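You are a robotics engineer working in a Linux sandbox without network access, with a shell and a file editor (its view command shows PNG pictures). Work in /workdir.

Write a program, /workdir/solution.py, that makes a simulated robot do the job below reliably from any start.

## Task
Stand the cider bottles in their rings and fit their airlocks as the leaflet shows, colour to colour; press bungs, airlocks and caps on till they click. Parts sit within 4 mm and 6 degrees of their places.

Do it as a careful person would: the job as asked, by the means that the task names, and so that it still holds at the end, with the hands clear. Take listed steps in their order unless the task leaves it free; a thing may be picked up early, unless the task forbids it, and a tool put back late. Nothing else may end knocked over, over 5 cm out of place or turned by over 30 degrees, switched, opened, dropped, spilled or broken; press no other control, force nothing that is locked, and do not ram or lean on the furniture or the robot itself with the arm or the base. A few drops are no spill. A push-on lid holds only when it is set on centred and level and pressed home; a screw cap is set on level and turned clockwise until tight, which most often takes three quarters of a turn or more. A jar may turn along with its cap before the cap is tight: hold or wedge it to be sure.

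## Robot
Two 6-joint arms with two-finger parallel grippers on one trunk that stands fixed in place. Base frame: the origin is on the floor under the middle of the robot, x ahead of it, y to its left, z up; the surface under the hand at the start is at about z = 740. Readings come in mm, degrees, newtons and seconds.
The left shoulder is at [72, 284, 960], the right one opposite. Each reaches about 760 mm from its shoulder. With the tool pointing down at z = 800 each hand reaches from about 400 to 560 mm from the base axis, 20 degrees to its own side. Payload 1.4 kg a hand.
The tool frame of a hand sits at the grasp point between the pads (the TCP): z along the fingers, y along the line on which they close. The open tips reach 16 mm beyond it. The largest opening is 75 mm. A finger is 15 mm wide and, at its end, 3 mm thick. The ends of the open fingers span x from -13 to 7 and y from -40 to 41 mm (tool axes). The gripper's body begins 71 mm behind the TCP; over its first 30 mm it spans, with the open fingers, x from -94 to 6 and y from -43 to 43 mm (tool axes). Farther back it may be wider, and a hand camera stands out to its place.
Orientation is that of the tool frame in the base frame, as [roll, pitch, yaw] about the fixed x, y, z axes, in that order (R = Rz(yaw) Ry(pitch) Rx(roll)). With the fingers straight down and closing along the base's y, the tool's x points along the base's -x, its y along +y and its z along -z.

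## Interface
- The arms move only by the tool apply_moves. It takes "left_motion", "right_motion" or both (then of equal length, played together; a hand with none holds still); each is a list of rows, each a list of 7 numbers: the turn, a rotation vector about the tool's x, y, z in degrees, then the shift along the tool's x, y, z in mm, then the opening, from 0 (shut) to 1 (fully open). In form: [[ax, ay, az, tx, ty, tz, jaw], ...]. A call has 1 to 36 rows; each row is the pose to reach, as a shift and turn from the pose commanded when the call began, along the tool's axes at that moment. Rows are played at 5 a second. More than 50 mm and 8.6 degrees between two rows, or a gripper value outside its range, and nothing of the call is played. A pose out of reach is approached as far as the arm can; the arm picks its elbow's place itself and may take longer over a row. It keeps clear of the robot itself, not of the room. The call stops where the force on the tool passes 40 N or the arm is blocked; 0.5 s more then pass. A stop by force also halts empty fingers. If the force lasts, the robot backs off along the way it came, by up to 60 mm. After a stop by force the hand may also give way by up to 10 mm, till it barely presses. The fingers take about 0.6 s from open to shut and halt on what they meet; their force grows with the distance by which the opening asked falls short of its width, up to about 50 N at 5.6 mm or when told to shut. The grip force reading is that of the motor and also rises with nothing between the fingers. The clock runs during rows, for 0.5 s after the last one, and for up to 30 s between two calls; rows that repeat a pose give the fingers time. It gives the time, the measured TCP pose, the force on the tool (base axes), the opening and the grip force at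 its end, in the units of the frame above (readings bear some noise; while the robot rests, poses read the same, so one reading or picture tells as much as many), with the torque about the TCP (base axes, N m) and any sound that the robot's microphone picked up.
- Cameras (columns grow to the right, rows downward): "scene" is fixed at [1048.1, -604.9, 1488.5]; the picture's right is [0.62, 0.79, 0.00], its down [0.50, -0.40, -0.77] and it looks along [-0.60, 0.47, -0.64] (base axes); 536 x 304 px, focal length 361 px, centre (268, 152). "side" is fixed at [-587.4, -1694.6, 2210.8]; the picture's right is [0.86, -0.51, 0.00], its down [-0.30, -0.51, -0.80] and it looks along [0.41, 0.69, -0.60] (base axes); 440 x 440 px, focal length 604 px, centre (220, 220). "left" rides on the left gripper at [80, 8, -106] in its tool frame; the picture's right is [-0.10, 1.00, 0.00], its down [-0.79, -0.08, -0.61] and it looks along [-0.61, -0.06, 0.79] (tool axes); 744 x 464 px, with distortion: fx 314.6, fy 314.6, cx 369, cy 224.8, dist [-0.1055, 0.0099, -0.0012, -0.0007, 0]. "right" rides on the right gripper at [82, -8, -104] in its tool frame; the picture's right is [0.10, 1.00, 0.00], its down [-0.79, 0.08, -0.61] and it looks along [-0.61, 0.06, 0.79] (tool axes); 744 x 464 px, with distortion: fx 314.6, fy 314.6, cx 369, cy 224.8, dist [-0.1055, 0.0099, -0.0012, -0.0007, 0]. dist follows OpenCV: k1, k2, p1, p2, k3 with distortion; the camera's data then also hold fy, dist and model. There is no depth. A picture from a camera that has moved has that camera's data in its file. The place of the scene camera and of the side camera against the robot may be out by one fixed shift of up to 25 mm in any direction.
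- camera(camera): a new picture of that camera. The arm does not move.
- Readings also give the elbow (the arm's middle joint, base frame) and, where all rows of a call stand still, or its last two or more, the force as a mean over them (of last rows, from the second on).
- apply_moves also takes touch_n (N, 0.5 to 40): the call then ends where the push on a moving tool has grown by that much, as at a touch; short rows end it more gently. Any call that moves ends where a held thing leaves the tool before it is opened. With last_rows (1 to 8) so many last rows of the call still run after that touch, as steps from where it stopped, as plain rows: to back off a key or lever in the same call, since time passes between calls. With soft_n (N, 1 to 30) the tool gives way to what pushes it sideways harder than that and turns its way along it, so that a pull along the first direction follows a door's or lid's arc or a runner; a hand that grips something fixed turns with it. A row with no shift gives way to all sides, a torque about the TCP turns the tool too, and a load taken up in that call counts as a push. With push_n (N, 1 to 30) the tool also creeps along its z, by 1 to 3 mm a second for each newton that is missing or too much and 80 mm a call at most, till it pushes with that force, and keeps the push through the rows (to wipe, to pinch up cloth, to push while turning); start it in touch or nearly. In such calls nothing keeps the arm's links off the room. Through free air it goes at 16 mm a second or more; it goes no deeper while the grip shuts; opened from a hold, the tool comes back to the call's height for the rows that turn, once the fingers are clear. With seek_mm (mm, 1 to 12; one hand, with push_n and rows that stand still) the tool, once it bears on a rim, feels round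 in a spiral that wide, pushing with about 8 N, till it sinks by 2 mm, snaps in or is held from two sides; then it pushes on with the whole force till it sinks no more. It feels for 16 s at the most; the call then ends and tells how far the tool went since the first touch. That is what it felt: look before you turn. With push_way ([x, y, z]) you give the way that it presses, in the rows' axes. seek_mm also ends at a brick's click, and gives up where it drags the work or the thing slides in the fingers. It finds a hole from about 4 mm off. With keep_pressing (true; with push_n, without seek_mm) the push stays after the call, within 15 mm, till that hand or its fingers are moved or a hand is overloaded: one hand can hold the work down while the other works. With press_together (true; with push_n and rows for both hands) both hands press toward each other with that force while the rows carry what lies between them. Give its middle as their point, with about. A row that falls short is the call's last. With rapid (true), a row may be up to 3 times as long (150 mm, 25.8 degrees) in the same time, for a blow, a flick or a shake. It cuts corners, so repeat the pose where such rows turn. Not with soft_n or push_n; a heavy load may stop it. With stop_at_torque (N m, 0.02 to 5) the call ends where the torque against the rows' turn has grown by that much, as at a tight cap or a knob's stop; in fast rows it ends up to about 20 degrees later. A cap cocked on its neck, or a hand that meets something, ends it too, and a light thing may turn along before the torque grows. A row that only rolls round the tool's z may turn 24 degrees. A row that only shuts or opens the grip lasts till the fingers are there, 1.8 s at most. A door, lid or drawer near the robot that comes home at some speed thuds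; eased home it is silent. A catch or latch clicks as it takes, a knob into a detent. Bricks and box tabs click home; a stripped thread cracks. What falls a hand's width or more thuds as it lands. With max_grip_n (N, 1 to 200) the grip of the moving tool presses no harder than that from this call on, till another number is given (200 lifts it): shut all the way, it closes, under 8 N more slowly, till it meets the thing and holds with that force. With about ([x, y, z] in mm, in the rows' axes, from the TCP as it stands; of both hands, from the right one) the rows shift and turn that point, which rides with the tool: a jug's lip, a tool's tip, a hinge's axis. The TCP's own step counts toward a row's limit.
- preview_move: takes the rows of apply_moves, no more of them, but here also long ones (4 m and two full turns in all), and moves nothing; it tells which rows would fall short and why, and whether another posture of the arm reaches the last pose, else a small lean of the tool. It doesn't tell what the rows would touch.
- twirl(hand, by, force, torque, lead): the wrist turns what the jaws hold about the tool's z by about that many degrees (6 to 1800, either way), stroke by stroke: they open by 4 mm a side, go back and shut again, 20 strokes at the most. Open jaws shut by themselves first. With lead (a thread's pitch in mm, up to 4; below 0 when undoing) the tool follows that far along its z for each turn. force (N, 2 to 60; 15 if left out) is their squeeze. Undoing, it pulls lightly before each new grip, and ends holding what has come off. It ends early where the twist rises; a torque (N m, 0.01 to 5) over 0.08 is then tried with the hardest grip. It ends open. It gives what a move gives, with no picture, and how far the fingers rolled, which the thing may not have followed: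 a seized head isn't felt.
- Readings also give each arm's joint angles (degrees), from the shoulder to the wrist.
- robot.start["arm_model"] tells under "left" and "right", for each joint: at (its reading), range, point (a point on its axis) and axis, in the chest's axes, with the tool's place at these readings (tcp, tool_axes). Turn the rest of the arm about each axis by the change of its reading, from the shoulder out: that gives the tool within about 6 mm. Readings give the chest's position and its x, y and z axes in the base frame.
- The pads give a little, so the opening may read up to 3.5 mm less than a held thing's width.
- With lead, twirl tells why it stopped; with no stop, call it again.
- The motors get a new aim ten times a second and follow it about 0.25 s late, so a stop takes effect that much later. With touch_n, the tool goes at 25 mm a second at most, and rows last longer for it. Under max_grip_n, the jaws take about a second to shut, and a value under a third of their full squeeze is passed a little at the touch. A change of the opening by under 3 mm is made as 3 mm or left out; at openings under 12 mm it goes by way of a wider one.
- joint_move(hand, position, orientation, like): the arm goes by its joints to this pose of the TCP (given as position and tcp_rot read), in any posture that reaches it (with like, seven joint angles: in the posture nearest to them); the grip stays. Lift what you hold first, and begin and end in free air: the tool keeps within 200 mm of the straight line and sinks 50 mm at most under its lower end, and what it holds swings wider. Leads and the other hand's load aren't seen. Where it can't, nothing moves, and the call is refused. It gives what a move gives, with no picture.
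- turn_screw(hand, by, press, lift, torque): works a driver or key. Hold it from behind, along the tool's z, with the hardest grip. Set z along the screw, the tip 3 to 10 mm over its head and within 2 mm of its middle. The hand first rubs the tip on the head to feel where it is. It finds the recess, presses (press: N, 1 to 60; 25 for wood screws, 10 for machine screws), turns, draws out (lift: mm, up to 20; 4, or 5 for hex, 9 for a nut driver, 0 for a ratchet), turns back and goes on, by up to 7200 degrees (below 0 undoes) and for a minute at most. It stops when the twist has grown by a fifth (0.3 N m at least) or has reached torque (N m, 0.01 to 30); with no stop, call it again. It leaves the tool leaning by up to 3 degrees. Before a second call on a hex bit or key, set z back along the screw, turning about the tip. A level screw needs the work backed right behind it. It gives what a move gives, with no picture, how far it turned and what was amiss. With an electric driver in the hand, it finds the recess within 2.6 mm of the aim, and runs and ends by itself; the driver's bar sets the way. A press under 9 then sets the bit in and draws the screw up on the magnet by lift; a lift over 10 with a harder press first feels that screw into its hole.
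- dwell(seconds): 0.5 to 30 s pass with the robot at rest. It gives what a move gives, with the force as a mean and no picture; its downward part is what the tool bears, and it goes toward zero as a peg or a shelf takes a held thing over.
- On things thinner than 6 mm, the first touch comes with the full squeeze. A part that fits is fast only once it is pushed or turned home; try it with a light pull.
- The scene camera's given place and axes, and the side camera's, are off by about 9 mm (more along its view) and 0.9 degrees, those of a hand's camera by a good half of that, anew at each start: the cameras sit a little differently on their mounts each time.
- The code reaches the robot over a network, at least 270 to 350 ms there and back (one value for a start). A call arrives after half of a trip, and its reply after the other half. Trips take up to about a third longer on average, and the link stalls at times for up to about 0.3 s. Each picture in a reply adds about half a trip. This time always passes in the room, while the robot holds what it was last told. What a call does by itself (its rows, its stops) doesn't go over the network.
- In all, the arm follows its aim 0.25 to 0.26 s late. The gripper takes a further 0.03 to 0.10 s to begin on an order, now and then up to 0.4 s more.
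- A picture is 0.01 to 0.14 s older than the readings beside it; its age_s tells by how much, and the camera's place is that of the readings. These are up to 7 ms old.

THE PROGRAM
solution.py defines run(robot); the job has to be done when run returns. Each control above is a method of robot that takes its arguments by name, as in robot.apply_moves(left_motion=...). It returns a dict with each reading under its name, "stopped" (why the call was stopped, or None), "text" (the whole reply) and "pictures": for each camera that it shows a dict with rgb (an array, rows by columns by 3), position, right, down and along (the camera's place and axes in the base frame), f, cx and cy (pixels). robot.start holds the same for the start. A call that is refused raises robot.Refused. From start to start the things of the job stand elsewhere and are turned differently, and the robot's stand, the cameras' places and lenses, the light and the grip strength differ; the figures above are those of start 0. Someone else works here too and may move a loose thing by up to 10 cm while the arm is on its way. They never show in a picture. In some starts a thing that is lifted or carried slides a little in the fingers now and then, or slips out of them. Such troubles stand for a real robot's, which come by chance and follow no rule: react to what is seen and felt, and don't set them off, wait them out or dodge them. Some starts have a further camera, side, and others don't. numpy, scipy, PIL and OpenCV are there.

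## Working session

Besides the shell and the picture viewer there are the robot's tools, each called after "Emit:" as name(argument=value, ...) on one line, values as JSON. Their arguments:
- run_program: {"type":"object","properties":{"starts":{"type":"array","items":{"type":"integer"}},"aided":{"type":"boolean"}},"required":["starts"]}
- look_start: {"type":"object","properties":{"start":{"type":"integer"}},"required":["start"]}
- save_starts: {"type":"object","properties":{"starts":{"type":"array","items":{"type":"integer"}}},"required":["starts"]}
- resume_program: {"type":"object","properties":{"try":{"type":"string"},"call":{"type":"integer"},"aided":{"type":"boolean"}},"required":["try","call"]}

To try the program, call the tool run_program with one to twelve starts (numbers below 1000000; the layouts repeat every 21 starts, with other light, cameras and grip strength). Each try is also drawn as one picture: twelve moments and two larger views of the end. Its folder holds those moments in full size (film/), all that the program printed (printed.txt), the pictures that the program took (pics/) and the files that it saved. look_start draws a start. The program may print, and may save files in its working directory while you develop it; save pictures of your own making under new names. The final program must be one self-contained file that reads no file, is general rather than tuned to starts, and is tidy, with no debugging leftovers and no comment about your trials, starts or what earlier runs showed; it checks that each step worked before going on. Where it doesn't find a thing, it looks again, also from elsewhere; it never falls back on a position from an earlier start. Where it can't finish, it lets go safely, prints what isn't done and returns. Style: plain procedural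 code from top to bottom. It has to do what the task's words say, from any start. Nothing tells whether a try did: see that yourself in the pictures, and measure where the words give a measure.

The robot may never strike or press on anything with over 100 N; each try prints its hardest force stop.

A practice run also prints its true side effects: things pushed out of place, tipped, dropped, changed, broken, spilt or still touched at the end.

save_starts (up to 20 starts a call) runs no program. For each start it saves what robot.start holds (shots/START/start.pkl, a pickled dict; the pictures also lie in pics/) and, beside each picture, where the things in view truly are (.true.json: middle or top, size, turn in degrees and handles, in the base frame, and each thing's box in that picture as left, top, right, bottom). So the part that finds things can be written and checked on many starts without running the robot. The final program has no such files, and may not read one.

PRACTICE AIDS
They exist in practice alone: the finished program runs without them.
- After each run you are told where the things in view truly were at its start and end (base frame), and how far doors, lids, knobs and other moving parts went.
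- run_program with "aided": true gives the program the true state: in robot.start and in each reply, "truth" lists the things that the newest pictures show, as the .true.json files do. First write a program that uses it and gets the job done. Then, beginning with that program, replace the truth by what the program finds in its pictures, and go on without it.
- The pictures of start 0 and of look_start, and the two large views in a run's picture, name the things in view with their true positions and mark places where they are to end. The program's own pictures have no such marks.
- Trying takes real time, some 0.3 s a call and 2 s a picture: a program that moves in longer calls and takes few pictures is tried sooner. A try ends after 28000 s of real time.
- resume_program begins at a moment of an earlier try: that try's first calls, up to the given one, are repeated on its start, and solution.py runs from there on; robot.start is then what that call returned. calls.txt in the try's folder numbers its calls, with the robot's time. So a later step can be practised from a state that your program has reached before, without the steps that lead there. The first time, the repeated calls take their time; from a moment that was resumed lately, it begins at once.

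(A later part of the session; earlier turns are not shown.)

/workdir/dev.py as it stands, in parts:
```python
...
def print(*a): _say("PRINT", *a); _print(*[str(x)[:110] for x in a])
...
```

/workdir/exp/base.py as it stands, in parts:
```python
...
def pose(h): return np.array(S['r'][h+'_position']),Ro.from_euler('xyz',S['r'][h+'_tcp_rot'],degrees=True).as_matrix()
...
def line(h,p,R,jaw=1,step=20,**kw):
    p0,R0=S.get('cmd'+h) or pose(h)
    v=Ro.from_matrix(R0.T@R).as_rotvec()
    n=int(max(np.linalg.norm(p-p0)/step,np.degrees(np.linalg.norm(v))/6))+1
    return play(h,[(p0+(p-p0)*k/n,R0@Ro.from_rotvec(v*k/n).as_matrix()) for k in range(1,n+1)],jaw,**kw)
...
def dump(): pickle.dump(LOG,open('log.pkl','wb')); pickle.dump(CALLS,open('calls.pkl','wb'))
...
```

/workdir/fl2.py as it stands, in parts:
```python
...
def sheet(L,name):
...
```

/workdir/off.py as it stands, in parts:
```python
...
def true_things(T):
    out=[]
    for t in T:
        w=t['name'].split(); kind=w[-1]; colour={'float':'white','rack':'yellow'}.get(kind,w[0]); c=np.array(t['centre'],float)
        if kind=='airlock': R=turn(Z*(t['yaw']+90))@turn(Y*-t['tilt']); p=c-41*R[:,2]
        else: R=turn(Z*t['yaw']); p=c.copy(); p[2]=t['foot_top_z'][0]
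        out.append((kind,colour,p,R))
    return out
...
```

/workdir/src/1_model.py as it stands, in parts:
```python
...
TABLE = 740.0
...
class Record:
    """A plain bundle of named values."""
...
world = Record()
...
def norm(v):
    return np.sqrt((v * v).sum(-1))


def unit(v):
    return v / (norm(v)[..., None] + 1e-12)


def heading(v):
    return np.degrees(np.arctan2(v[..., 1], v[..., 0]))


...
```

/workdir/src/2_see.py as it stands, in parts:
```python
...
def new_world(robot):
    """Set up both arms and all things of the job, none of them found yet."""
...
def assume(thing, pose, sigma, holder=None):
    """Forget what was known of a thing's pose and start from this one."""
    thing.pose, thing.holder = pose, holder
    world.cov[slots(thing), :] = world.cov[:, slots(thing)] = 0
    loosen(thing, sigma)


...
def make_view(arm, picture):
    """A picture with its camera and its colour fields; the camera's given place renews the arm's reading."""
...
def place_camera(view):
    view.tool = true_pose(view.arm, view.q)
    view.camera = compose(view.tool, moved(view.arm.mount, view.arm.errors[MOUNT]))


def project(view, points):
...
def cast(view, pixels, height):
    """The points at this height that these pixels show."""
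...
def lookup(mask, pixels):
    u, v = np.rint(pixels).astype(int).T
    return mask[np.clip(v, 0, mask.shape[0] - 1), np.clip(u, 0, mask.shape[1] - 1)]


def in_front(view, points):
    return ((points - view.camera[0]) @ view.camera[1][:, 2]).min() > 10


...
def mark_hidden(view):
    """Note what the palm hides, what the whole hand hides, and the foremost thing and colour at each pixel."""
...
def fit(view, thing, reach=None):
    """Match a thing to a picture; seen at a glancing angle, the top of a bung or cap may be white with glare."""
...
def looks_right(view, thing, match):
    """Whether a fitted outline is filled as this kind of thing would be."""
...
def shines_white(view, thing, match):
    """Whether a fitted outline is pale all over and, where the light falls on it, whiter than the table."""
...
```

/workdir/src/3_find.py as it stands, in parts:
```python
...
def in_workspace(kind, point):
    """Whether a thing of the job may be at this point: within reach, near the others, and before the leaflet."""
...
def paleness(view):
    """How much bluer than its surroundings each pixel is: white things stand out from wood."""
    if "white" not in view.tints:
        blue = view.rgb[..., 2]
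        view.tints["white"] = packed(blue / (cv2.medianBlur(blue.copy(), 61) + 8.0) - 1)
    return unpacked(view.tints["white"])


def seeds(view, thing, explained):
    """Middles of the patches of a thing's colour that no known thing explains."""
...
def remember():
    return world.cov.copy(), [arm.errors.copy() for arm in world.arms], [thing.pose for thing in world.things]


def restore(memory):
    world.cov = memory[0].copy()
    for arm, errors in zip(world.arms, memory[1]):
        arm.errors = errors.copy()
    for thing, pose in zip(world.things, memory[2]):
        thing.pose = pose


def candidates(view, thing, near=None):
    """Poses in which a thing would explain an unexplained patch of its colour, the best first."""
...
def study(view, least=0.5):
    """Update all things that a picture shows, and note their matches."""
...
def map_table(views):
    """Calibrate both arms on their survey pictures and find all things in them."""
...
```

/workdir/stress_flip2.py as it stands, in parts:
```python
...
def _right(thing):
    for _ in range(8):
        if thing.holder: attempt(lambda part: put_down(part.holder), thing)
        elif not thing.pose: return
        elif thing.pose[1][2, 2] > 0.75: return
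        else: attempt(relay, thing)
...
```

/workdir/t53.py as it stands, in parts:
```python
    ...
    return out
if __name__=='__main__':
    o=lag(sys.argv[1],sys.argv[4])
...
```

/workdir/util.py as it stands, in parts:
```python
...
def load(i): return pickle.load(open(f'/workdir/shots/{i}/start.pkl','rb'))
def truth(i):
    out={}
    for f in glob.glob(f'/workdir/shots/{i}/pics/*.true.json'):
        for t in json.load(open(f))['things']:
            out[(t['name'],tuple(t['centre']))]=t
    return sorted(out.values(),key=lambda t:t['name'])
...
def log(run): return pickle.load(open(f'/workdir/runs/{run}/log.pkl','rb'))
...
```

Emit:
save_starts(starts=[1060,1061,1062,1063,1064,1065,1066,1067,1068,1069,1070,1071,1072,1073,1074,1075,1076,1077,1078,1079])

```text
shots/1060: start.pkl, pics/000_scene.true.json, pics/000_right.true.json, pics/000_left.true.json, pics/000_side.true.json
shots/1061: start.pkl, pics/000_scene.true.json, pics/000_right.true.json, pics/000_left.true.json, pics/000_side.true.json
shots/1062: start.pkl, pics/000_scene.true.json, pics/000_right.true.json, pics/000_left.true.json, pics/000_side.true.json
shots/1063: start.pkl, pics/000_scene.true.json, pics/000_right.true.json, pics/000_left.true.json, pics/000_side.true.json
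shots/1064: start.pkl, pics/000_scene.true.json, pics/000_right.true.json, pics/000_left.true.json, pics/000_side.true.json
shots/1065: start.pkl, pics/000_scene.true.json, pics/000_right.true.json, pics/000_left.true.json, pics/000_side.true.json
shots/1066: start.pkl, pics/000_scene.true.json, pics/000_right.true.json, pics/000_left.true.json, pics/000_side.true.json
shots/1067: start.pkl, pics/000_scene.true.json, pics/000_right.true.json, pics/000_left.true.json, pics/000_side.true.json
shots/1068: start.pkl, pics/000_scene.true.json, pics/000_right.true.json, pics/000_left.true.json, pics/000_side.true.json
shots/1069: start.pkl, pics/000_scene.true.json, pics/000_right.true.json, pics/000_left.true.json, pics/000_side.true.json
shots/1070: start.pkl, pics/000_scene.true.json, pics/000_right.true.json, pics/000_left.true.json, pics/000_side.true.json
shots/1071: start.pkl, pics/000_scene.true.json, pics/000_right.true.json, pics/000_left.true.json, pics/000_side.true.json
shots/1072: start.pkl, pics/000_scene.true.json, pics/000_right.true.json, pics/000_left.true.json, pics/000_side.true.json
shots/1073: start.pkl, pics/000_scene.true.json, pics/000_right.true.json, pics/000_left.true.json, pics/000_side.true.json
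shots/1074: start.pkl, pics/000_scene.true.json, pics/000_right.true.json, pics/000_left.true.json, pics/000_side.true.json
shots/1075: start.pkl, pics/000_scene.true.json, pics/000_right.true.json, pics/000_left.true.json, pics/000_side.true.json
shots/1076: start.pkl, pics/000_scene.true.json, pics/000_right.true.json, pics/000_left.true.json, pics/000_side.true.json
shots/1077: start.pkl, pics/000_scene.true.json, pics/000_right.true.json, pics/000_left.true.json, pics/000_side.true.json
shots/1078: start.pkl, pics/000_scene.true.json, pics/000_right.true.json, pics/000_left.true.json, pics/000_side.true.json
shots/1079: start.pkl, pics/000_scene.true.json, pics/000_right.true.json, pics/000_left.true.json, pics/000_side.true.json
```

Emit:
save_starts(starts=[1080,1081,1082,1083,1084,1085,1086,1087,1088,1089,1090,1091,1092,1093,1094,1095,1096,1097,1098,1099])

```text
shots/1080: start.pkl, pics/000_scene.true.json, pics/000_right.true.json, pics/000_left.true.json, pics/000_side.true.json
shots/1081: start.pkl, pics/000_scene.true.json, pics/000_right.true.json, pics/000_left.true.json, pics/000_side.true.json
shots/1082: start.pkl, pics/000_scene.true.json, pics/000_right.true.json, pics/000_left.true.json, pics/000_side.true.json
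shots/1083: start.pkl, pics/000_scene.true.json, pics/000_right.true.json, pics/000_left.true.json, pics/000_side.true.json
shots/1084: start.pkl, pics/000_scene.true.json, pics/000_right.true.json, pics/000_left.true.json, pics/000_side.true.json
shots/1085: start.pkl, pics/000_scene.true.json, pics/000_right.true.json, pics/000_left.true.json, pics/000_side.true.json
shots/1086: start.pkl, pics/000_scene.true.json, pics/000_right.true.json, pics/000_left.true.json, pics/000_side.true.json
shots/1087: start.pkl, pics/000_scene.true.json, pics/000_right.true.json, pics/000_left.true.json, pics/000_side.true.json
shots/1088: start.pkl, pics/000_scene.true.json, pics/000_right.true.json, pics/000_left.true.json, pics/000_side.true.json
shots/1089: start.pkl, pics/000_scene.true.json, pics/000_right.true.json, pics/000_left.true.json, pics/000_side.true.json
shots/1090: start.pkl, pics/000_scene.true.json, pics/000_right.true.json, pics/000_left.true.json, pics/000_side.true.json
shots/1091: start.pkl, pics/000_scene.true.json, pics/000_right.true.json, pics/000_left.true.json, pics/000_side.true.json
shots/1092: start.pkl, pics/000_scene.true.json, pics/000_right.true.json, pics/000_left.true.json, pics/000_side.true.json
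shots/1093: start.pkl, pics/000_scene.true.json, pics/000_right.true.json, pics/000_left.true.json, pics/000_side.true.json
shots/1094: start.pkl, pics/000_scene.true.json, pics/000_right.true.json, pics/000_left.true.json, pics/000_side.true.json
shots/1095: start.pkl, pics/000_scene.true.json, pics/000_right.true.json, pics/000_left.true.json, pics/000_side.true.json
shots/1096: start.pkl, pics/000_scene.true.json, pics/000_right.true.json, pics/000_left.true.json, pics/000_side.true.json
shots/1097: start.pkl, pics/000_scene.true.json, pics/000_right.true.json, pics/000_left.true.json, pics/000_side.true.json
shots/1098: start.pkl, pics/000_scene.true.json, pics/000_right.true.json, pics/000_left.true.json, pics/000_side.true.json
shots/1099: start.pkl, pics/000_scene.true.json, pics/000_right.true.json, pics/000_left.true.json, pics/000_side.true.json
```

```bash
cd /workdir && export OMP_NUM_THREADS=1 && cat > cast3.py <<'E'
import glob,os,numpy as np,cv2,pickle
from PIL import Image
rows=[]
for d in sorted(glob.glob('shots/*')):
    for h in('left','right','scene','side'):
        f=f'{d}/pics/000_{h}.png'
        if not os.path.exists(f): continue
        im=np.array(Image.open(f).convert('RGB')).astype(np.float32)
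        reg=im[400:450,280:460] if h in('left','right') else im
        m=np.median(reg.reshape(-1,3),0)+1
        g=im.mean(2); noise=np.median(np.abs(g-cv2.medianBlur(g,3))); lap=np.abs(cv2.Laplacian(cv2.GaussianBlur(g,(0,0),.7),-1))
        rows.append((os.path.basename(d),h,m[0]/m[1],m[2]/m[1],m[1],np.median(im[:200,:,1]),noise,np.percentile(lap,99.5),(im.min(2)>250).mean()))
np.set_printoptions(precision=2,suppress=True,linewidth=170)
P=[0,2,5,25,50,75,95,98,100]
for hs in (('left','right'),('scene',),('side',)):
    R=[r for r in rows if r[1] in hs]; A=np.array([r[2:] for r in R]); print(hs,len(R))
    for k,n in enumerate('r/g b/g palm table noise sharp clipped'.split()):
        if len(hs)==1 and k>1: continue
        o=np.argsort(A[:,k]); print(n,np.percentile(A[:,k],P),[R[i][0]+R[i][1][0] for i in o[:3]],[R[i][0]+R[i][1][0] for i in o[-3:]])
E
python cast3.py
```

```text
('left', 'right') 280
r/g [0.86 0.91 0.94 1.   1.02 1.05 1.09 1.12 1.21] ['1006l', '1060r', '27r'] ['17r', '1059r', '1079l']
b/g [0.81 0.83 0.85 0.89 0.92 0.95 1.02 1.04 1.08] ['1028l', '1055r', '1055l'] ['1084l', '1094l', '1033r']
palm [ 35.    42.16  46.    53.    59.    65.    74.05  77.   136.  ] ['1068l', '1033l', '1066l'] ['1069l', '1060r', '36r']
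table [ 72.   112.06 132.9  155.75 168.   182.25 201.   207.   226.  ] ['1050r', '1092r', '11r'] ['1084l', '1069l', '1090l']
noise [0.33 0.33 0.33 0.33 0.67 0.67 1.   1.   1.  ] ['0l', '5r', '1029r'] ['1028r', '10l', '1r']
sharp [19.56 21.75 23.92 31.09 37.22 43.76 54.62 57.36 62.7 ] ['1013l', '5l', '1043l'] ['1068r', '39l', '1075l']
clipped [0.   0.   0.   0.   0.   0.   0.02 0.03 0.05] ['9r', '1l', '8r'] ['1075l', '1054l', '1089r']
('scene',) 140
r/g [0.91 1.   1.02 1.06 1.08 1.12 1.18 1.22 1.24] ['1019s', '1090s', '27s'] ['1014s', '17s', '1011s']
b/g [0.73 0.75 0.75 0.79 0.82 0.86 0.91 0.92 0.93] ['1055s', '1026s', '13s'] ['1035s', '1089s', '1019s']
('side',) 140
r/g [0.89 0.99 1.01 1.05 1.09 1.12 1.17 1.2  1.21] ['1024s', '1067s', '1019s'] ['1011s', '1081s', '1013s']
b/g [0.74 0.75 0.77 0.8  0.83 0.86 0.92 0.94 0.97] ['1093s', '1038s', '1028s'] ['1073s', '1094s', '1024s']
```

```bash
cd /workdir && export OMP_NUM_THREADS=1 && cat > cast4.py <<'E'
import glob,os,json,numpy as np,cv2,pickle
from PIL import Image
rows=[]
for d in sorted(glob.glob('shots/*')):
    for h in('left','right'):
        im=np.array(Image.open(f'{d}/pics/000_{h}.png').convert('RGB')).astype(np.float32)
        im=cv2.GaussianBlur(im,(0,0),.6)
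        palm=np.median(im[400:450,280:460].reshape(-1,3),0); tab=np.median(im[:200:4,::4].reshape(-1,3),0)
        for t in json.load(open(f'{d}/pics/000_{h}.true.json'))['things']:
            if 'float' in t['name'] and t.get('box'):
                l,tp,r,b=t['box']; w,hh=r-l,b-tp
                P=im[max(tp+hh//5,0):b-hh//5,max(l+w//5,0):r-w//5].reshape(-1,3)
                if len(P)<40 or np.percentile(P[:,1],15)<100: continue
                lit=P[P[:,2]>=np.percentile(P[:,2],80)].mean(0)
                ring=im[max(tp-12,0):b+12,max(l-12,0):r+12].reshape(-1,3)
                rows.append(np.r_[lit,tab,palm,np.median(ring,0),np.median(P,0)])
A=np.array(rows); print(len(A)); np.set_printoptions(precision=3,suppress=True,linewidth=170)
ch=lambda a:np.log(a[:,[0,2]]/a[:,1:2])
ok=A[:,:3].max(1)<245; print(ok.sum())
F,T,Pm,Rg,Md=(ch(A[ok,k:k+3]) for k in(0,3,6,9,12))
print('float',F.mean(0),F.std(0),'table',T.mean(0),T.std(0),'palm',Pm.mean(0),Pm.std(0))
for n,B in(('table',T),('palm',Pm),('ring',Rg)): print(n,(F-B).mean(0),(F-B).std(0))
print('median px',Md.mean(0),Md.std(0),(Md-T).mean(0),(Md-T).std(0))
print('min/max lit',np.percentile(A[:,:3].min(1)/A[:,:3].max(1),[0,1,5,25,50]))
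print('lit b / table b',np.percentile(A[:,2]/A[:,5],[0,1,5,25,50]),'lit b',np.percentile(A[:,2],[0,5,25,50,75]))
E
python cast4.py
```

```text
619
345
float [-0.022 -0.019] [0.034 0.033] table [ 0.076 -0.171] [0.048 0.072] palm [ 0.022 -0.084] [0.051 0.053]
table [-0.098  0.152] [0.035 0.059]
palm [-0.043  0.065] [0.033 0.042]
ring [-0.102  0.133] [0.042 0.044]
median px [ 0.006 -0.067] [0.04 0.05] [-0.07   0.104] [0.031 0.05 ]
min/max lit [0.798 0.833 0.899 0.944 0.964]
lit b / table b [1.146 1.231 1.355 1.503 1.623] lit b [152.555 190.077 222.545 238.16  251.558]
```

Emit:
save_starts(starts=[847306,531147,229886,477050])

```text
shots/847306: start.pkl, pics/000_scene.true.json, pics/000_right.true.json, pics/000_left.true.json, pics/000_side.true.json
shots/531147: start.pkl, pics/000_scene.true.json, pics/000_right.true.json, pics/000_left.true.json, pics/000_side.true.json
shots/229886: start.pkl, pics/000_scene.true.json, pics/000_right.true.json, pics/000_left.true.json, pics/000_side.true.json
shots/477050: start.pkl, pics/000_scene.true.json, pics/000_right.true.json, pics/000_left.true.json, pics/000_side.true.json
```

```bash
cd /workdir && cat runs/047_start531147/pics/015_left.json | cut -c1-600; echo; ls runs/047_start531147/pics/*.png | sed 's/.*\///;s/.png//' | sort -n | head -48 | tr '\n' ' '; echo; head -c 900 runs/047_start531147/calls.txt; echo; sort runs/047_start531147/printed.txt | uniq -c; sort runs/047_start847306/printed.txt | uniq -c; cat runs/047_start229886/printed.txt; cat runs/047_start477050/printed.txt
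```

```text
{"position": [296.3, 111.5, 1121.4], "right": [0.706, 0.707, 0.0391], "down": [0.275, -0.3247, 0.905], "along": [0.6526, -0.6282, -0.4237], "f": 314.6, "cx": 369.0, "cy": 224.8, "fy": 314.6, "dist": [-0.1055, 0.0099, -0.0012, -0.0007, 0], "model": "radial", "age_s": 0.043}

000_left 000_right 000_scene 000_side 001_right 003_left 007_left 010_left 012_left 015_left 017_left 020_left 023_left 026_left 030_right 032_right 035_right 037_right 040_right 042_right 045_right 048_right 051_right 053_right 056_right 059_right 061_right 064_right 066_right 070_left 073_left 075_left 078_left 080_left 082_left 085_left 089_right 091_right 097_right 101_right 103_right 108_right 113_right 118_left 120_left 124_left 129_left 131_left 
1 0.2 s camera
2 3.7 s apply_moves
3 4.1 s camera
4 7.7 s apply_moves
5 10.1 s apply_moves
6 10.6 s camera
7 14.1 s apply_moves
8 14.4 s camera
9 18.0 s apply_moves
10 18.4 s camera
11 21.3 s apply_moves
12 21.6 s camera
13 25.2 s apply_moves
14 25.6 s camera
15 29.1 s apply_moves
16 29.5 s camera
17 34.4 s apply_moves
18 34.9 s camera
19 40.0 s apply_moves
20 40.4 s camera
21 44.6 s apply_moves
22 46.9 s apply_moves
23 47.3 s camera
24 50.8 s apply_moves
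25 51.1 s camera
26 54.9 s apply_moves
27 55.3 s camera
28 58.2 s apply_moves
29 58.6 s camera
30 62.1 s apply_moves
31 62.5 s camera
32 66.0 s apply_moves
33 66.4 s camera
34 71.2 s apply_moves
35 71.7 s camera
36 76.9 s apply_moves
37 77.3 s camera
38 108.2 s apply_moves
39 108.5 s camera
40 112.0 s apply_moves
41 112.4 s camera
42 116.9 s apply_moves
43 117.3 s camera
44 123.2 s apply_moves
45 123.6 s camera
46 127.2 s apply_moves
47
      1 Not fitted: red cap, green cap, blue cap, white float
      1 white float: no hand can get at it
      4 white float: not found
      1 Not fitted: red cap, green cap, blue cap, white float, white float, white float
      1 green airlock: no free way
      1 green airlock: something is in the way
     26 white float: it is not where it was
white float: no place to look from
white float: no place to look from
white float: no hand can get at it
white float: it lies badly in the fingers
All three bottles are fitted.
red airlock: it slipped from the fingers
white float: the arm is off its course
white float: the arm is off its course
All three bottles are fitted.
```

```bash
cd /workdir && export OMP_NUM_THREADS=1 && cat > fp.py <<'E'
"""survey views of a run without log: from its pics and the saved start"""
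from off import *
import os, json
from PIL import Image
def pics_of(run):
    d=f'/workdir/runs/{run}/pics'; out=[]
    for f in sorted(glob.glob(d+'/*_left.png')+glob.glob(d+'/*_right.png'),key=lambda f:int(os.path.basename(f).split('_')[0])):
        n,h=os.path.basename(f)[:-4].split('_')
        if int(n): out.append((int(n),h,f))
    return out
def view_of(e):
    n,h,f=e; arm=world.arms[h=='right']
    v=make_view(arm,dict(json.load(open(f[:-4]+'.json')),rgb=np.array(Image.open(f).convert('RGB')))); v.n=n; return v
def begin(run):
    s=run.split('start')[1]; new_world(Record(start=util.load(s),Refused=ValueError)); return pics_of(run)
def report(s,kinds=('float',)):
    T=true_things(util.truth(s))
    for t in world.things:
        if t.kind in kinds or not t.pose:
            c=[(norm(p-t.pose[0]),p) for k,cc,p,R in T if k==t.kind and cc==t.colour] if t.pose else []
            print(t.kind,t.colour,t.pose and t.pose[0],min(c,key=lambda x:x[0]) if c else None)
if __name__=='__main__':
    for run in sys.argv[1:]:
        P=begin(run); V=[view_of(e) for e in P[:18]]; t=time.time(); map_table(V); print(run,time.time()-t,world.leaflet and world.leaflet[0][0]); report(run.split('start')[1])
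        print([p for k,c,p,R in true_things(util.truth(run.split('start')[1])) if k=='float'])
        pickle.dump(({k:v for k,v in vars(world).items() if k!='robot'},V),open(f'/tmp/m_{run}.pkl','wb'))
E
(python fp.py 047_start531147 047_start477050 > /tmp/o1 2>&1 &  python fp.py 047_start229886 047_start847306 > /tmp/o2 2>&1; wait); cat /tmp/o1 /tmp/o2
```

```text
047_start531147 21.43858289718628 [ 817.96 -116.76  857.7 ]
float white [ 435.22 -244.78  740.9 ] (np.float64(2.0024991312307803), array([ 437., -245.,  740.]))
float white [ 693.84 -118.89  740.36] (np.float64(3.7000465483137255), array([ 697., -117.,  740.]))
float white None None
[array([ 710., -216.,  740.]), array([ 437., -245.,  740.]), array([ 697., -117.,  740.])]
047_start477050 15.868089199066162 [861.34 244.41 857.7 ]
cap red None None
float white [605.86 234.02 740.05] (np.float64(0.8608000313108543), array([605., 234., 740.]))
float white [ 439.42 -202.63  740.76] (np.float64(1.6542670737690632), array([ 438., -203.,  740.]))
float white [359.08 217.33 740.  ] (np.float64(1.2740844833500795), array([358., 218., 740.]))
[array([358., 218., 740.]), array([605., 234., 740.]), array([ 438., -203.,  740.])]
047_start229886 20.090583324432373 [849.75  86.63 857.7 ]
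cap green None None
float white [705.1  -68.37 740.29] (np.float64(1.1399411609526062), array([706., -69., 740.]))
float white [635.62  36.55 740.02] (np.float64(1.487910690856474), array([637.,  36., 740.]))
float white [ 278.17 -332.54  740.75] (np.float64(1.2159643674818885), array([ 279., -333.,  740.]))
[array([706., -69., 740.]), array([637.,  36., 740.]), array([ 279., -333.,  740.])]
047_start847306 28.555949687957764 [878.75 245.68 857.7 ]
ring green None None
airlock green None None
float white [675.3  190.89 740.31] (np.float64(1.940319469053312), array([677., 190., 740.]))
float white [566.15 -25.94 740.67] (np.float64(1.2641637467588567), array([566., -27., 740.]))
float white [ 499.58 -271.86  740.7 ] (np.float64(2.073806829968892), array([ 498., -273.,  740.]))
[array([ 498., -273.,  740.]), array([566., -27., 740.]), array([677., 190., 740.])]
```

```bash
cd /workdir && export OMP_NUM_THREADS=1 && cat > t70.py <<'E'
from fp import *
run='047_start531147'; w,V=pickle.load(open(f'/tmp/m_{run}.pkl','rb')); vars(world).update(w)
P=pics_of(run); V=V+[view_of(e) for e in P[18:33]]
t=world.things[-1]; p=np.array([708.,-217,740]); ims=[]; names=[]
print(world.leaflet[0][0],heading(world.leaflet[0][1][:,0]),world.leaflet[1],(p+22*Z-world.leaflet[0][0])@world.leaflet[0][1], in_workspace('float',p+30*Z))
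for v in V:
    study(v); t.pose=None; mark_hidden(v)
    u=project(v,p+22*Z); 
    if not(in_front(v,p[None]) and 0<u[0]<744 and 0<u[1]<464) or lookup(v.behind_hand,u[None])[0]: continue
    mem=remember(); assume(t,(p,np.eye(3)),[3,3,.4,.3,.3,0]); m=fit(v,t)
    s=m and (round(m.score,2),round(m.line.share,2),looks_right(v,t,m),shines_white(v,t,m)); restore(mem)
    sd=[round(norm((x-p)[:2])) for x in seeds(v,t,0*v.behind_hand) if norm((x-p)[:2])<60]
    print(v.n,v.arm.name,round(norm(p-v.camera[0])),s,sd,len(candidates(v,t,p)))
    M=np.float32([[3,0,110-3*u[0]],[0,3,110-3*u[1]]])
    ims.append(cv2.warpAffine(v.rgb,M,(220,220),flags=cv2.INTER_CUBIC)); names.append(v.n)
util.sheet(ims,'view/a.png',6,names)
E
python t70.py
```

```text
[ 817.96 -116.76  857.7 ] -14.158858459807355 [ 50 210 160] [ -48.51 -124.09 -116.38] True
1 right 642 (np.float64(0.59), np.float64(1.0), True, np.True_) [] 0
3 left 855 (np.float64(0.6), np.float64(0.86), True, np.True_) [] 0
10 left 815 (np.float64(0.52), np.float64(0.91), True, np.True_) [] 0
12 left 750 (np.float64(0.67), np.float64(1.0), True, np.True_) [] 0
15 left 646 (np.float64(0.71), np.float64(1.0), True, np.True_) [] 0
17 left 699 (np.float64(0.84), np.float64(1.0), True, np.True_) [] 0
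23 left 788 (np.float64(0.8), np.float64(0.59), True, np.True_) [51, 29] 0
26 left 634 (np.float64(0.64), np.float64(0.69), True, np.True_) [26] 0
30 right 685 (np.float64(0.62), np.float64(1.0), True, np.True_) [] 0
32 right 625 (np.float64(0.76), np.float64(1.0), True, np.True_) [] 0
35 right 642 (np.float64(0.68), np.float64(1.0), True, np.True_) [] 0
37 right 566 (np.float64(0.71), np.float64(1.0), True, np.True_) [] 0
40 right 516 (np.float64(1.0), np.float64(1.0), True, np.True_) [55] 0
42 right 574 (np.float64(0.8), np.float64(1.0), True, np.True_) [] 0
45 right 520 (np.float64(0.8), np.float64(1.0), True, np.True_) [] 0
48 right 538 (np.float64(0.69), np.float64(1.0), True, np.True_) [] 0
59 right 493 (np.float64(0.76), np.float64(0.57), True, np.True_) [] 0
61 right 403 (np.float64(1.0), np.float64(0.93), True, np.True_) [54, 9] 0
82 left 548 (np.float64(0.9), np.float64(1.0), True, np.True_) [] 0
89 right 323 (np.float64(0.57), np.float64(0.81), True, np.True_) [15] 0
```

View /workdir/view/a.png

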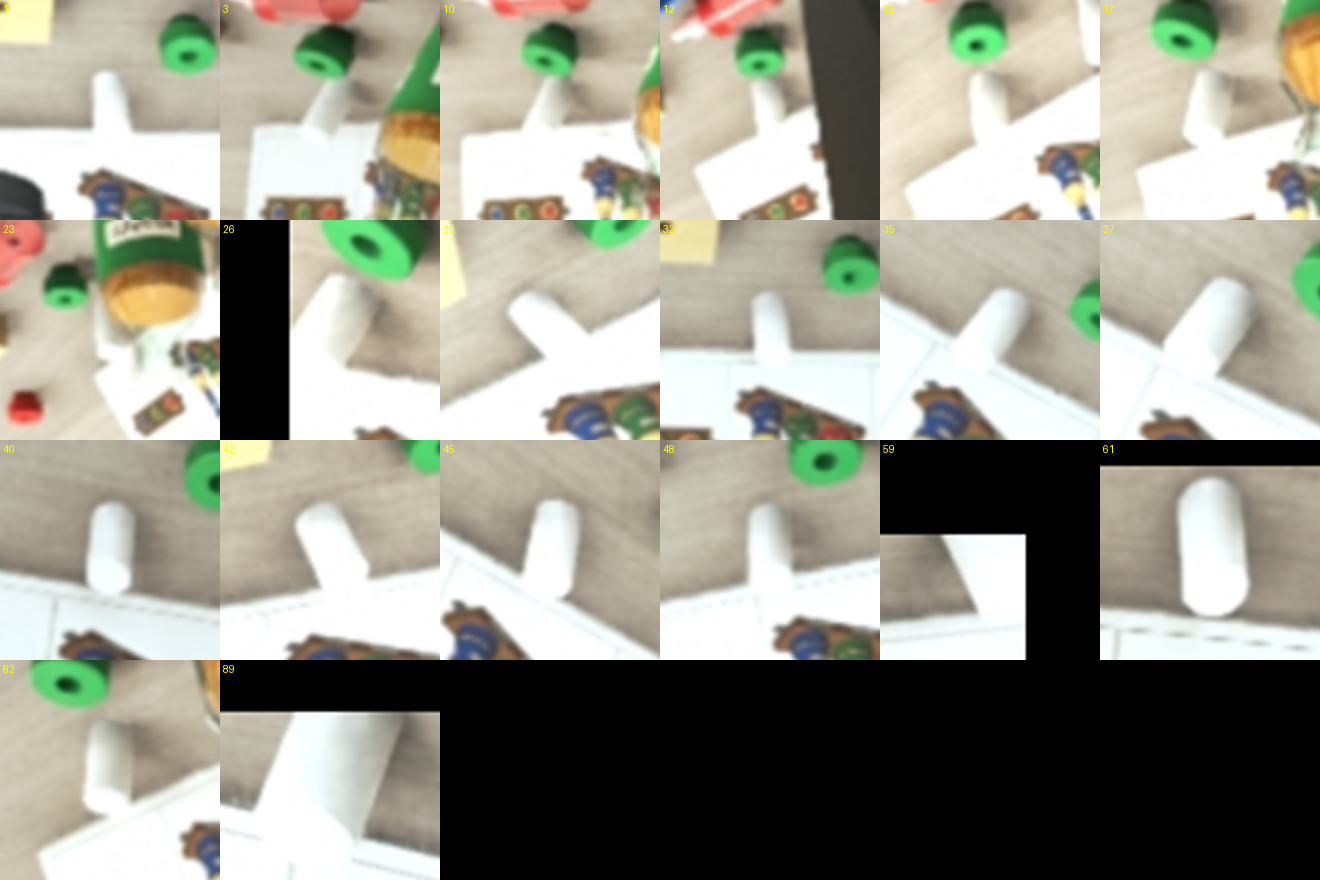

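```bash
cd /workdir && export OMP_NUM_THREADS=1 && python - <<'E'
import util
for s in (531147,229886,0): print(s,[(t['name'],t['centre'],t['size'],t['yaw']) for t in util.truth(s) if not any(k in t['name'] for k in('bottle','bung','cap','ring','airlock'))])
E
cat > t71.py <<'E'
from fp import *
run='047_start531147'; w,V=pickle.load(open(f'/tmp/m_{run}.pkl','rb')); vars(world).update(w)
ims=[]
for v in V:
    if v.n not in (17,32,40,45): continue
    place_camera(v); im=v.rgb.copy(); im[paleness(v)>0.07]=(im[paleness(v)>0.07]*[1,.6,.6]).astype(np.uint8)
    (c,R),h=world.leaflet; pts=c+np.array([[-h[0],y,-140] for y in np.linspace(-h[1],h[1],60)])@R.T
    for u in project(v,pts): cv2.circle(im,tuple(np.int32(u)),1,(0,0,255),-1)
    ims.append(im[100:,60:684])
util.sheet(ims,'view/a.png',2)
E
python t71.py
```

```text
531147 []
229886 []
0 []
```

View /workdir/view/a.png

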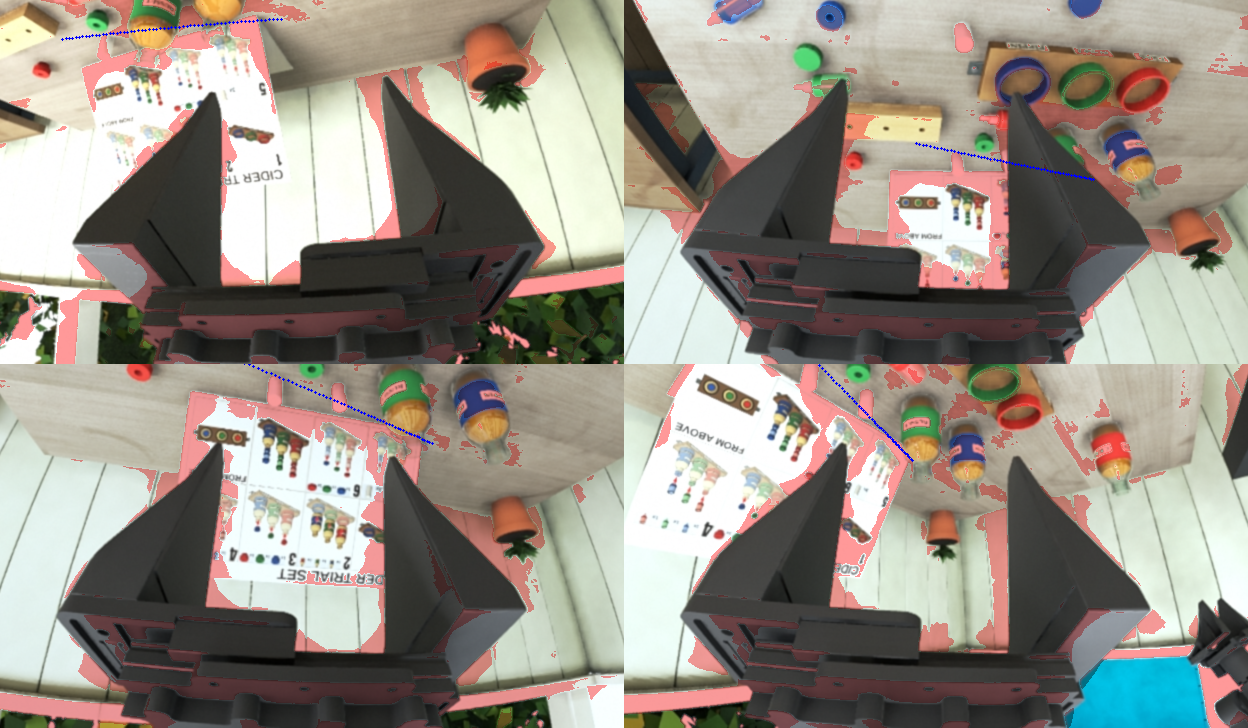

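```bash
cd /workdir && export OMP_NUM_THREADS=1 && python - <<'E'
import util
for s in (531147,15,36,1002): print(s,s%21,[t['centre'] for t in util.truth(s) if 'float' in t['name']])
E
cat > mapc.py <<'E'
"""cache the mapped world of many recorded surveys: python mapc.py tag k n"""
from fp import *
def start_of(run):
    s=run.split('start')[1]
    if os.path.isdir(f'/workdir/shots/{s}'): return util.load(s)
    f=f'/workdir/maps/start_{s}.pkl'
    if not os.path.exists(f):
        st=pickle.load(open(f'/workdir/runs/{run}/log.pkl','rb'))[0]
        st=dict(st,pictures={h:dict(p,rgb=None) for h,p in st['pictures'].items()}); pickle.dump(st,open(f,'wb'))
    return pickle.load(open(f,'rb'))
def opened(run,n=18):
    new_world(Record(start=start_of(run),Refused=ValueError)); P=pics_of(run); return [view_of(e) for e in P[:n]]
def cached(tag,run,n=18):
    w=pickle.load(open(f'/workdir/maps/{tag}_{run}.pkl','rb')); vars(world).update(w); return [view_of(e) for e in pics_of(run)[:n]]
RUNS=[os.path.basename(d) for p in('037','041','042','044','046','047') for d in sorted(glob.glob(f'/workdir/runs/{p}_start*'))]
RUNS=[r for r in RUNS if os.path.exists(f'/workdir/runs/{r}/log.pkl') or os.path.isdir('/workdir/shots/'+r.split('start')[1])]
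if __name__=='__main__':
    tag,k,n=sys.argv[1],int(sys.argv[2]),int(sys.argv[3])
    for run in RUNS[k::n]:
        V=opened(run); map_table(V)
        pickle.dump({k:v for k,v in vars(world).items() if k!='robot'},open(f'/workdir/maps/{tag}_{run}.pkl','wb'))
E
python -c "
from mapc import *
print(len(RUNS),sorted(int(r.split('start')[1])%21 for r in RUNS))"
(python mapc.py old 0 2 > /tmp/o1 2>&1 &  python mapc.py old 1 2 > /tmp/o2 2>&1; wait); tail -3 /tmp/o1 /tmp/o2; ls maps/old_* | wc -l
```

```text
531147 15 [[710.0, -216.0, 762.0], [437.0, -245.0, 762.0], [697.0, -117.0, 762.0]]
15 15 [[710.0, -216.0, 762.0], [437.0, -245.0, 762.0], [697.0, -117.0, 762.0]]
36 15 [[710.0, -216.0, 762.0], [437.0, -245.0, 762.0], [697.0, -117.0, 762.0]]
1002 15 [[710.0, -216.0, 762.0], [437.0, -245.0, 762.0], [697.0, -117.0, 762.0]]
49 [0, 0, 1, 1, 2, 2, 3, 3, 4, 4, 4, 5, 6, 6, 6, 7, 7, 7, 7, 8, 8, 9, 9, 9, 9, 10, 10, 10, 11, 11, 11, 12, 12, 13, 13, 14, 14, 14, 14, 15, 15, 16, 17, 17, 18, 19, 19, 20, 20]
49tail: option used in invalid context -- 3
```

```bash
cd /workdir && export OMP_NUM_THREADS=1 && cat > t72.py <<'E'
from mapc import *
def edges_of(views):
    edges=[]
    for view in views:
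        place_camera(view); mark_hidden(view)
        pale = (paleness(view) > 0.07) & (view.behind_hand == 0) & (view.owner == 0)
        pale = cv2.morphologyEx(pale.astype(np.uint8), cv2.MORPH_OPEN, np.ones((2, 2)))
        for contour in cv2.findContours(pale, cv2.RETR_EXTERNAL, cv2.CHAIN_APPROX_SIMPLE)[0]:
            corners = cast(view, cv2.approxPolyDP(contour, 2, True), TABLE)
            for a, b in zip(corners, np.roll(corners, 1, 0)):
                middle, back = (a + b) / 2, unit(np.cross(Z, a - b))
                faces_robot = back @ unit(middle * [1, 1, 0]) > 0.7 and 550 < norm(middle[:2]) < 1100
                if 40 < norm(a - b) < 460 and faces_robot and ((corners - middle) @ back).max() > 100:
                    edges.append((a, b, back))
    return edges
out={}
for run in RUNS[int(sys.argv[1])::2]:
    V=cached('old',run); out[run]=(edges_of(V),world.leaflet,[t.pose[0] for t in world.things if t.pose])
pickle.dump(out,open(f'/tmp/e{sys.argv[1]}.pkl','wb'))
E
(python t72.py 0 & python t72.py 1; wait); cat > t73.py <<'E'
from off import *
out={}
for k in(0,1): out.update(pickle.load(open(f'/tmp/e{k}.pkl','rb')))
ims=[];names=[]
for run in sorted(out,key=lambda r:int(r.split('start')[1])%21)[::2]:
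    E,L,T=out[run]; im=np.full((150,300,3),255,np.uint8); f=lambda p:(int(150-p[1]/5),int(150-(p[0]-400)/5))
    if L:
        (c,R),h=L; cv2.line(im,*(f(c+R@[-h[0],y,-140]) for y in(-h[1],h[1])),(255,120,120),3)
    for a,b,_ in E: cv2.line(im,f(a),f(b),(0,0,0))
    for p in T: cv2.circle(im,f(p),2,(0,150,0),-1)
    cv2.putText(im,str(int(run.split('start')[1])%21),(3,15),0,.5,(0,0,255)); cv2.rectangle(im,(0,0),(299,149),(0,0,0)); ims.append(im)
util.sheet(ims,'view/a.png',5)
E
python t73.py
```

```text
(no output)
```

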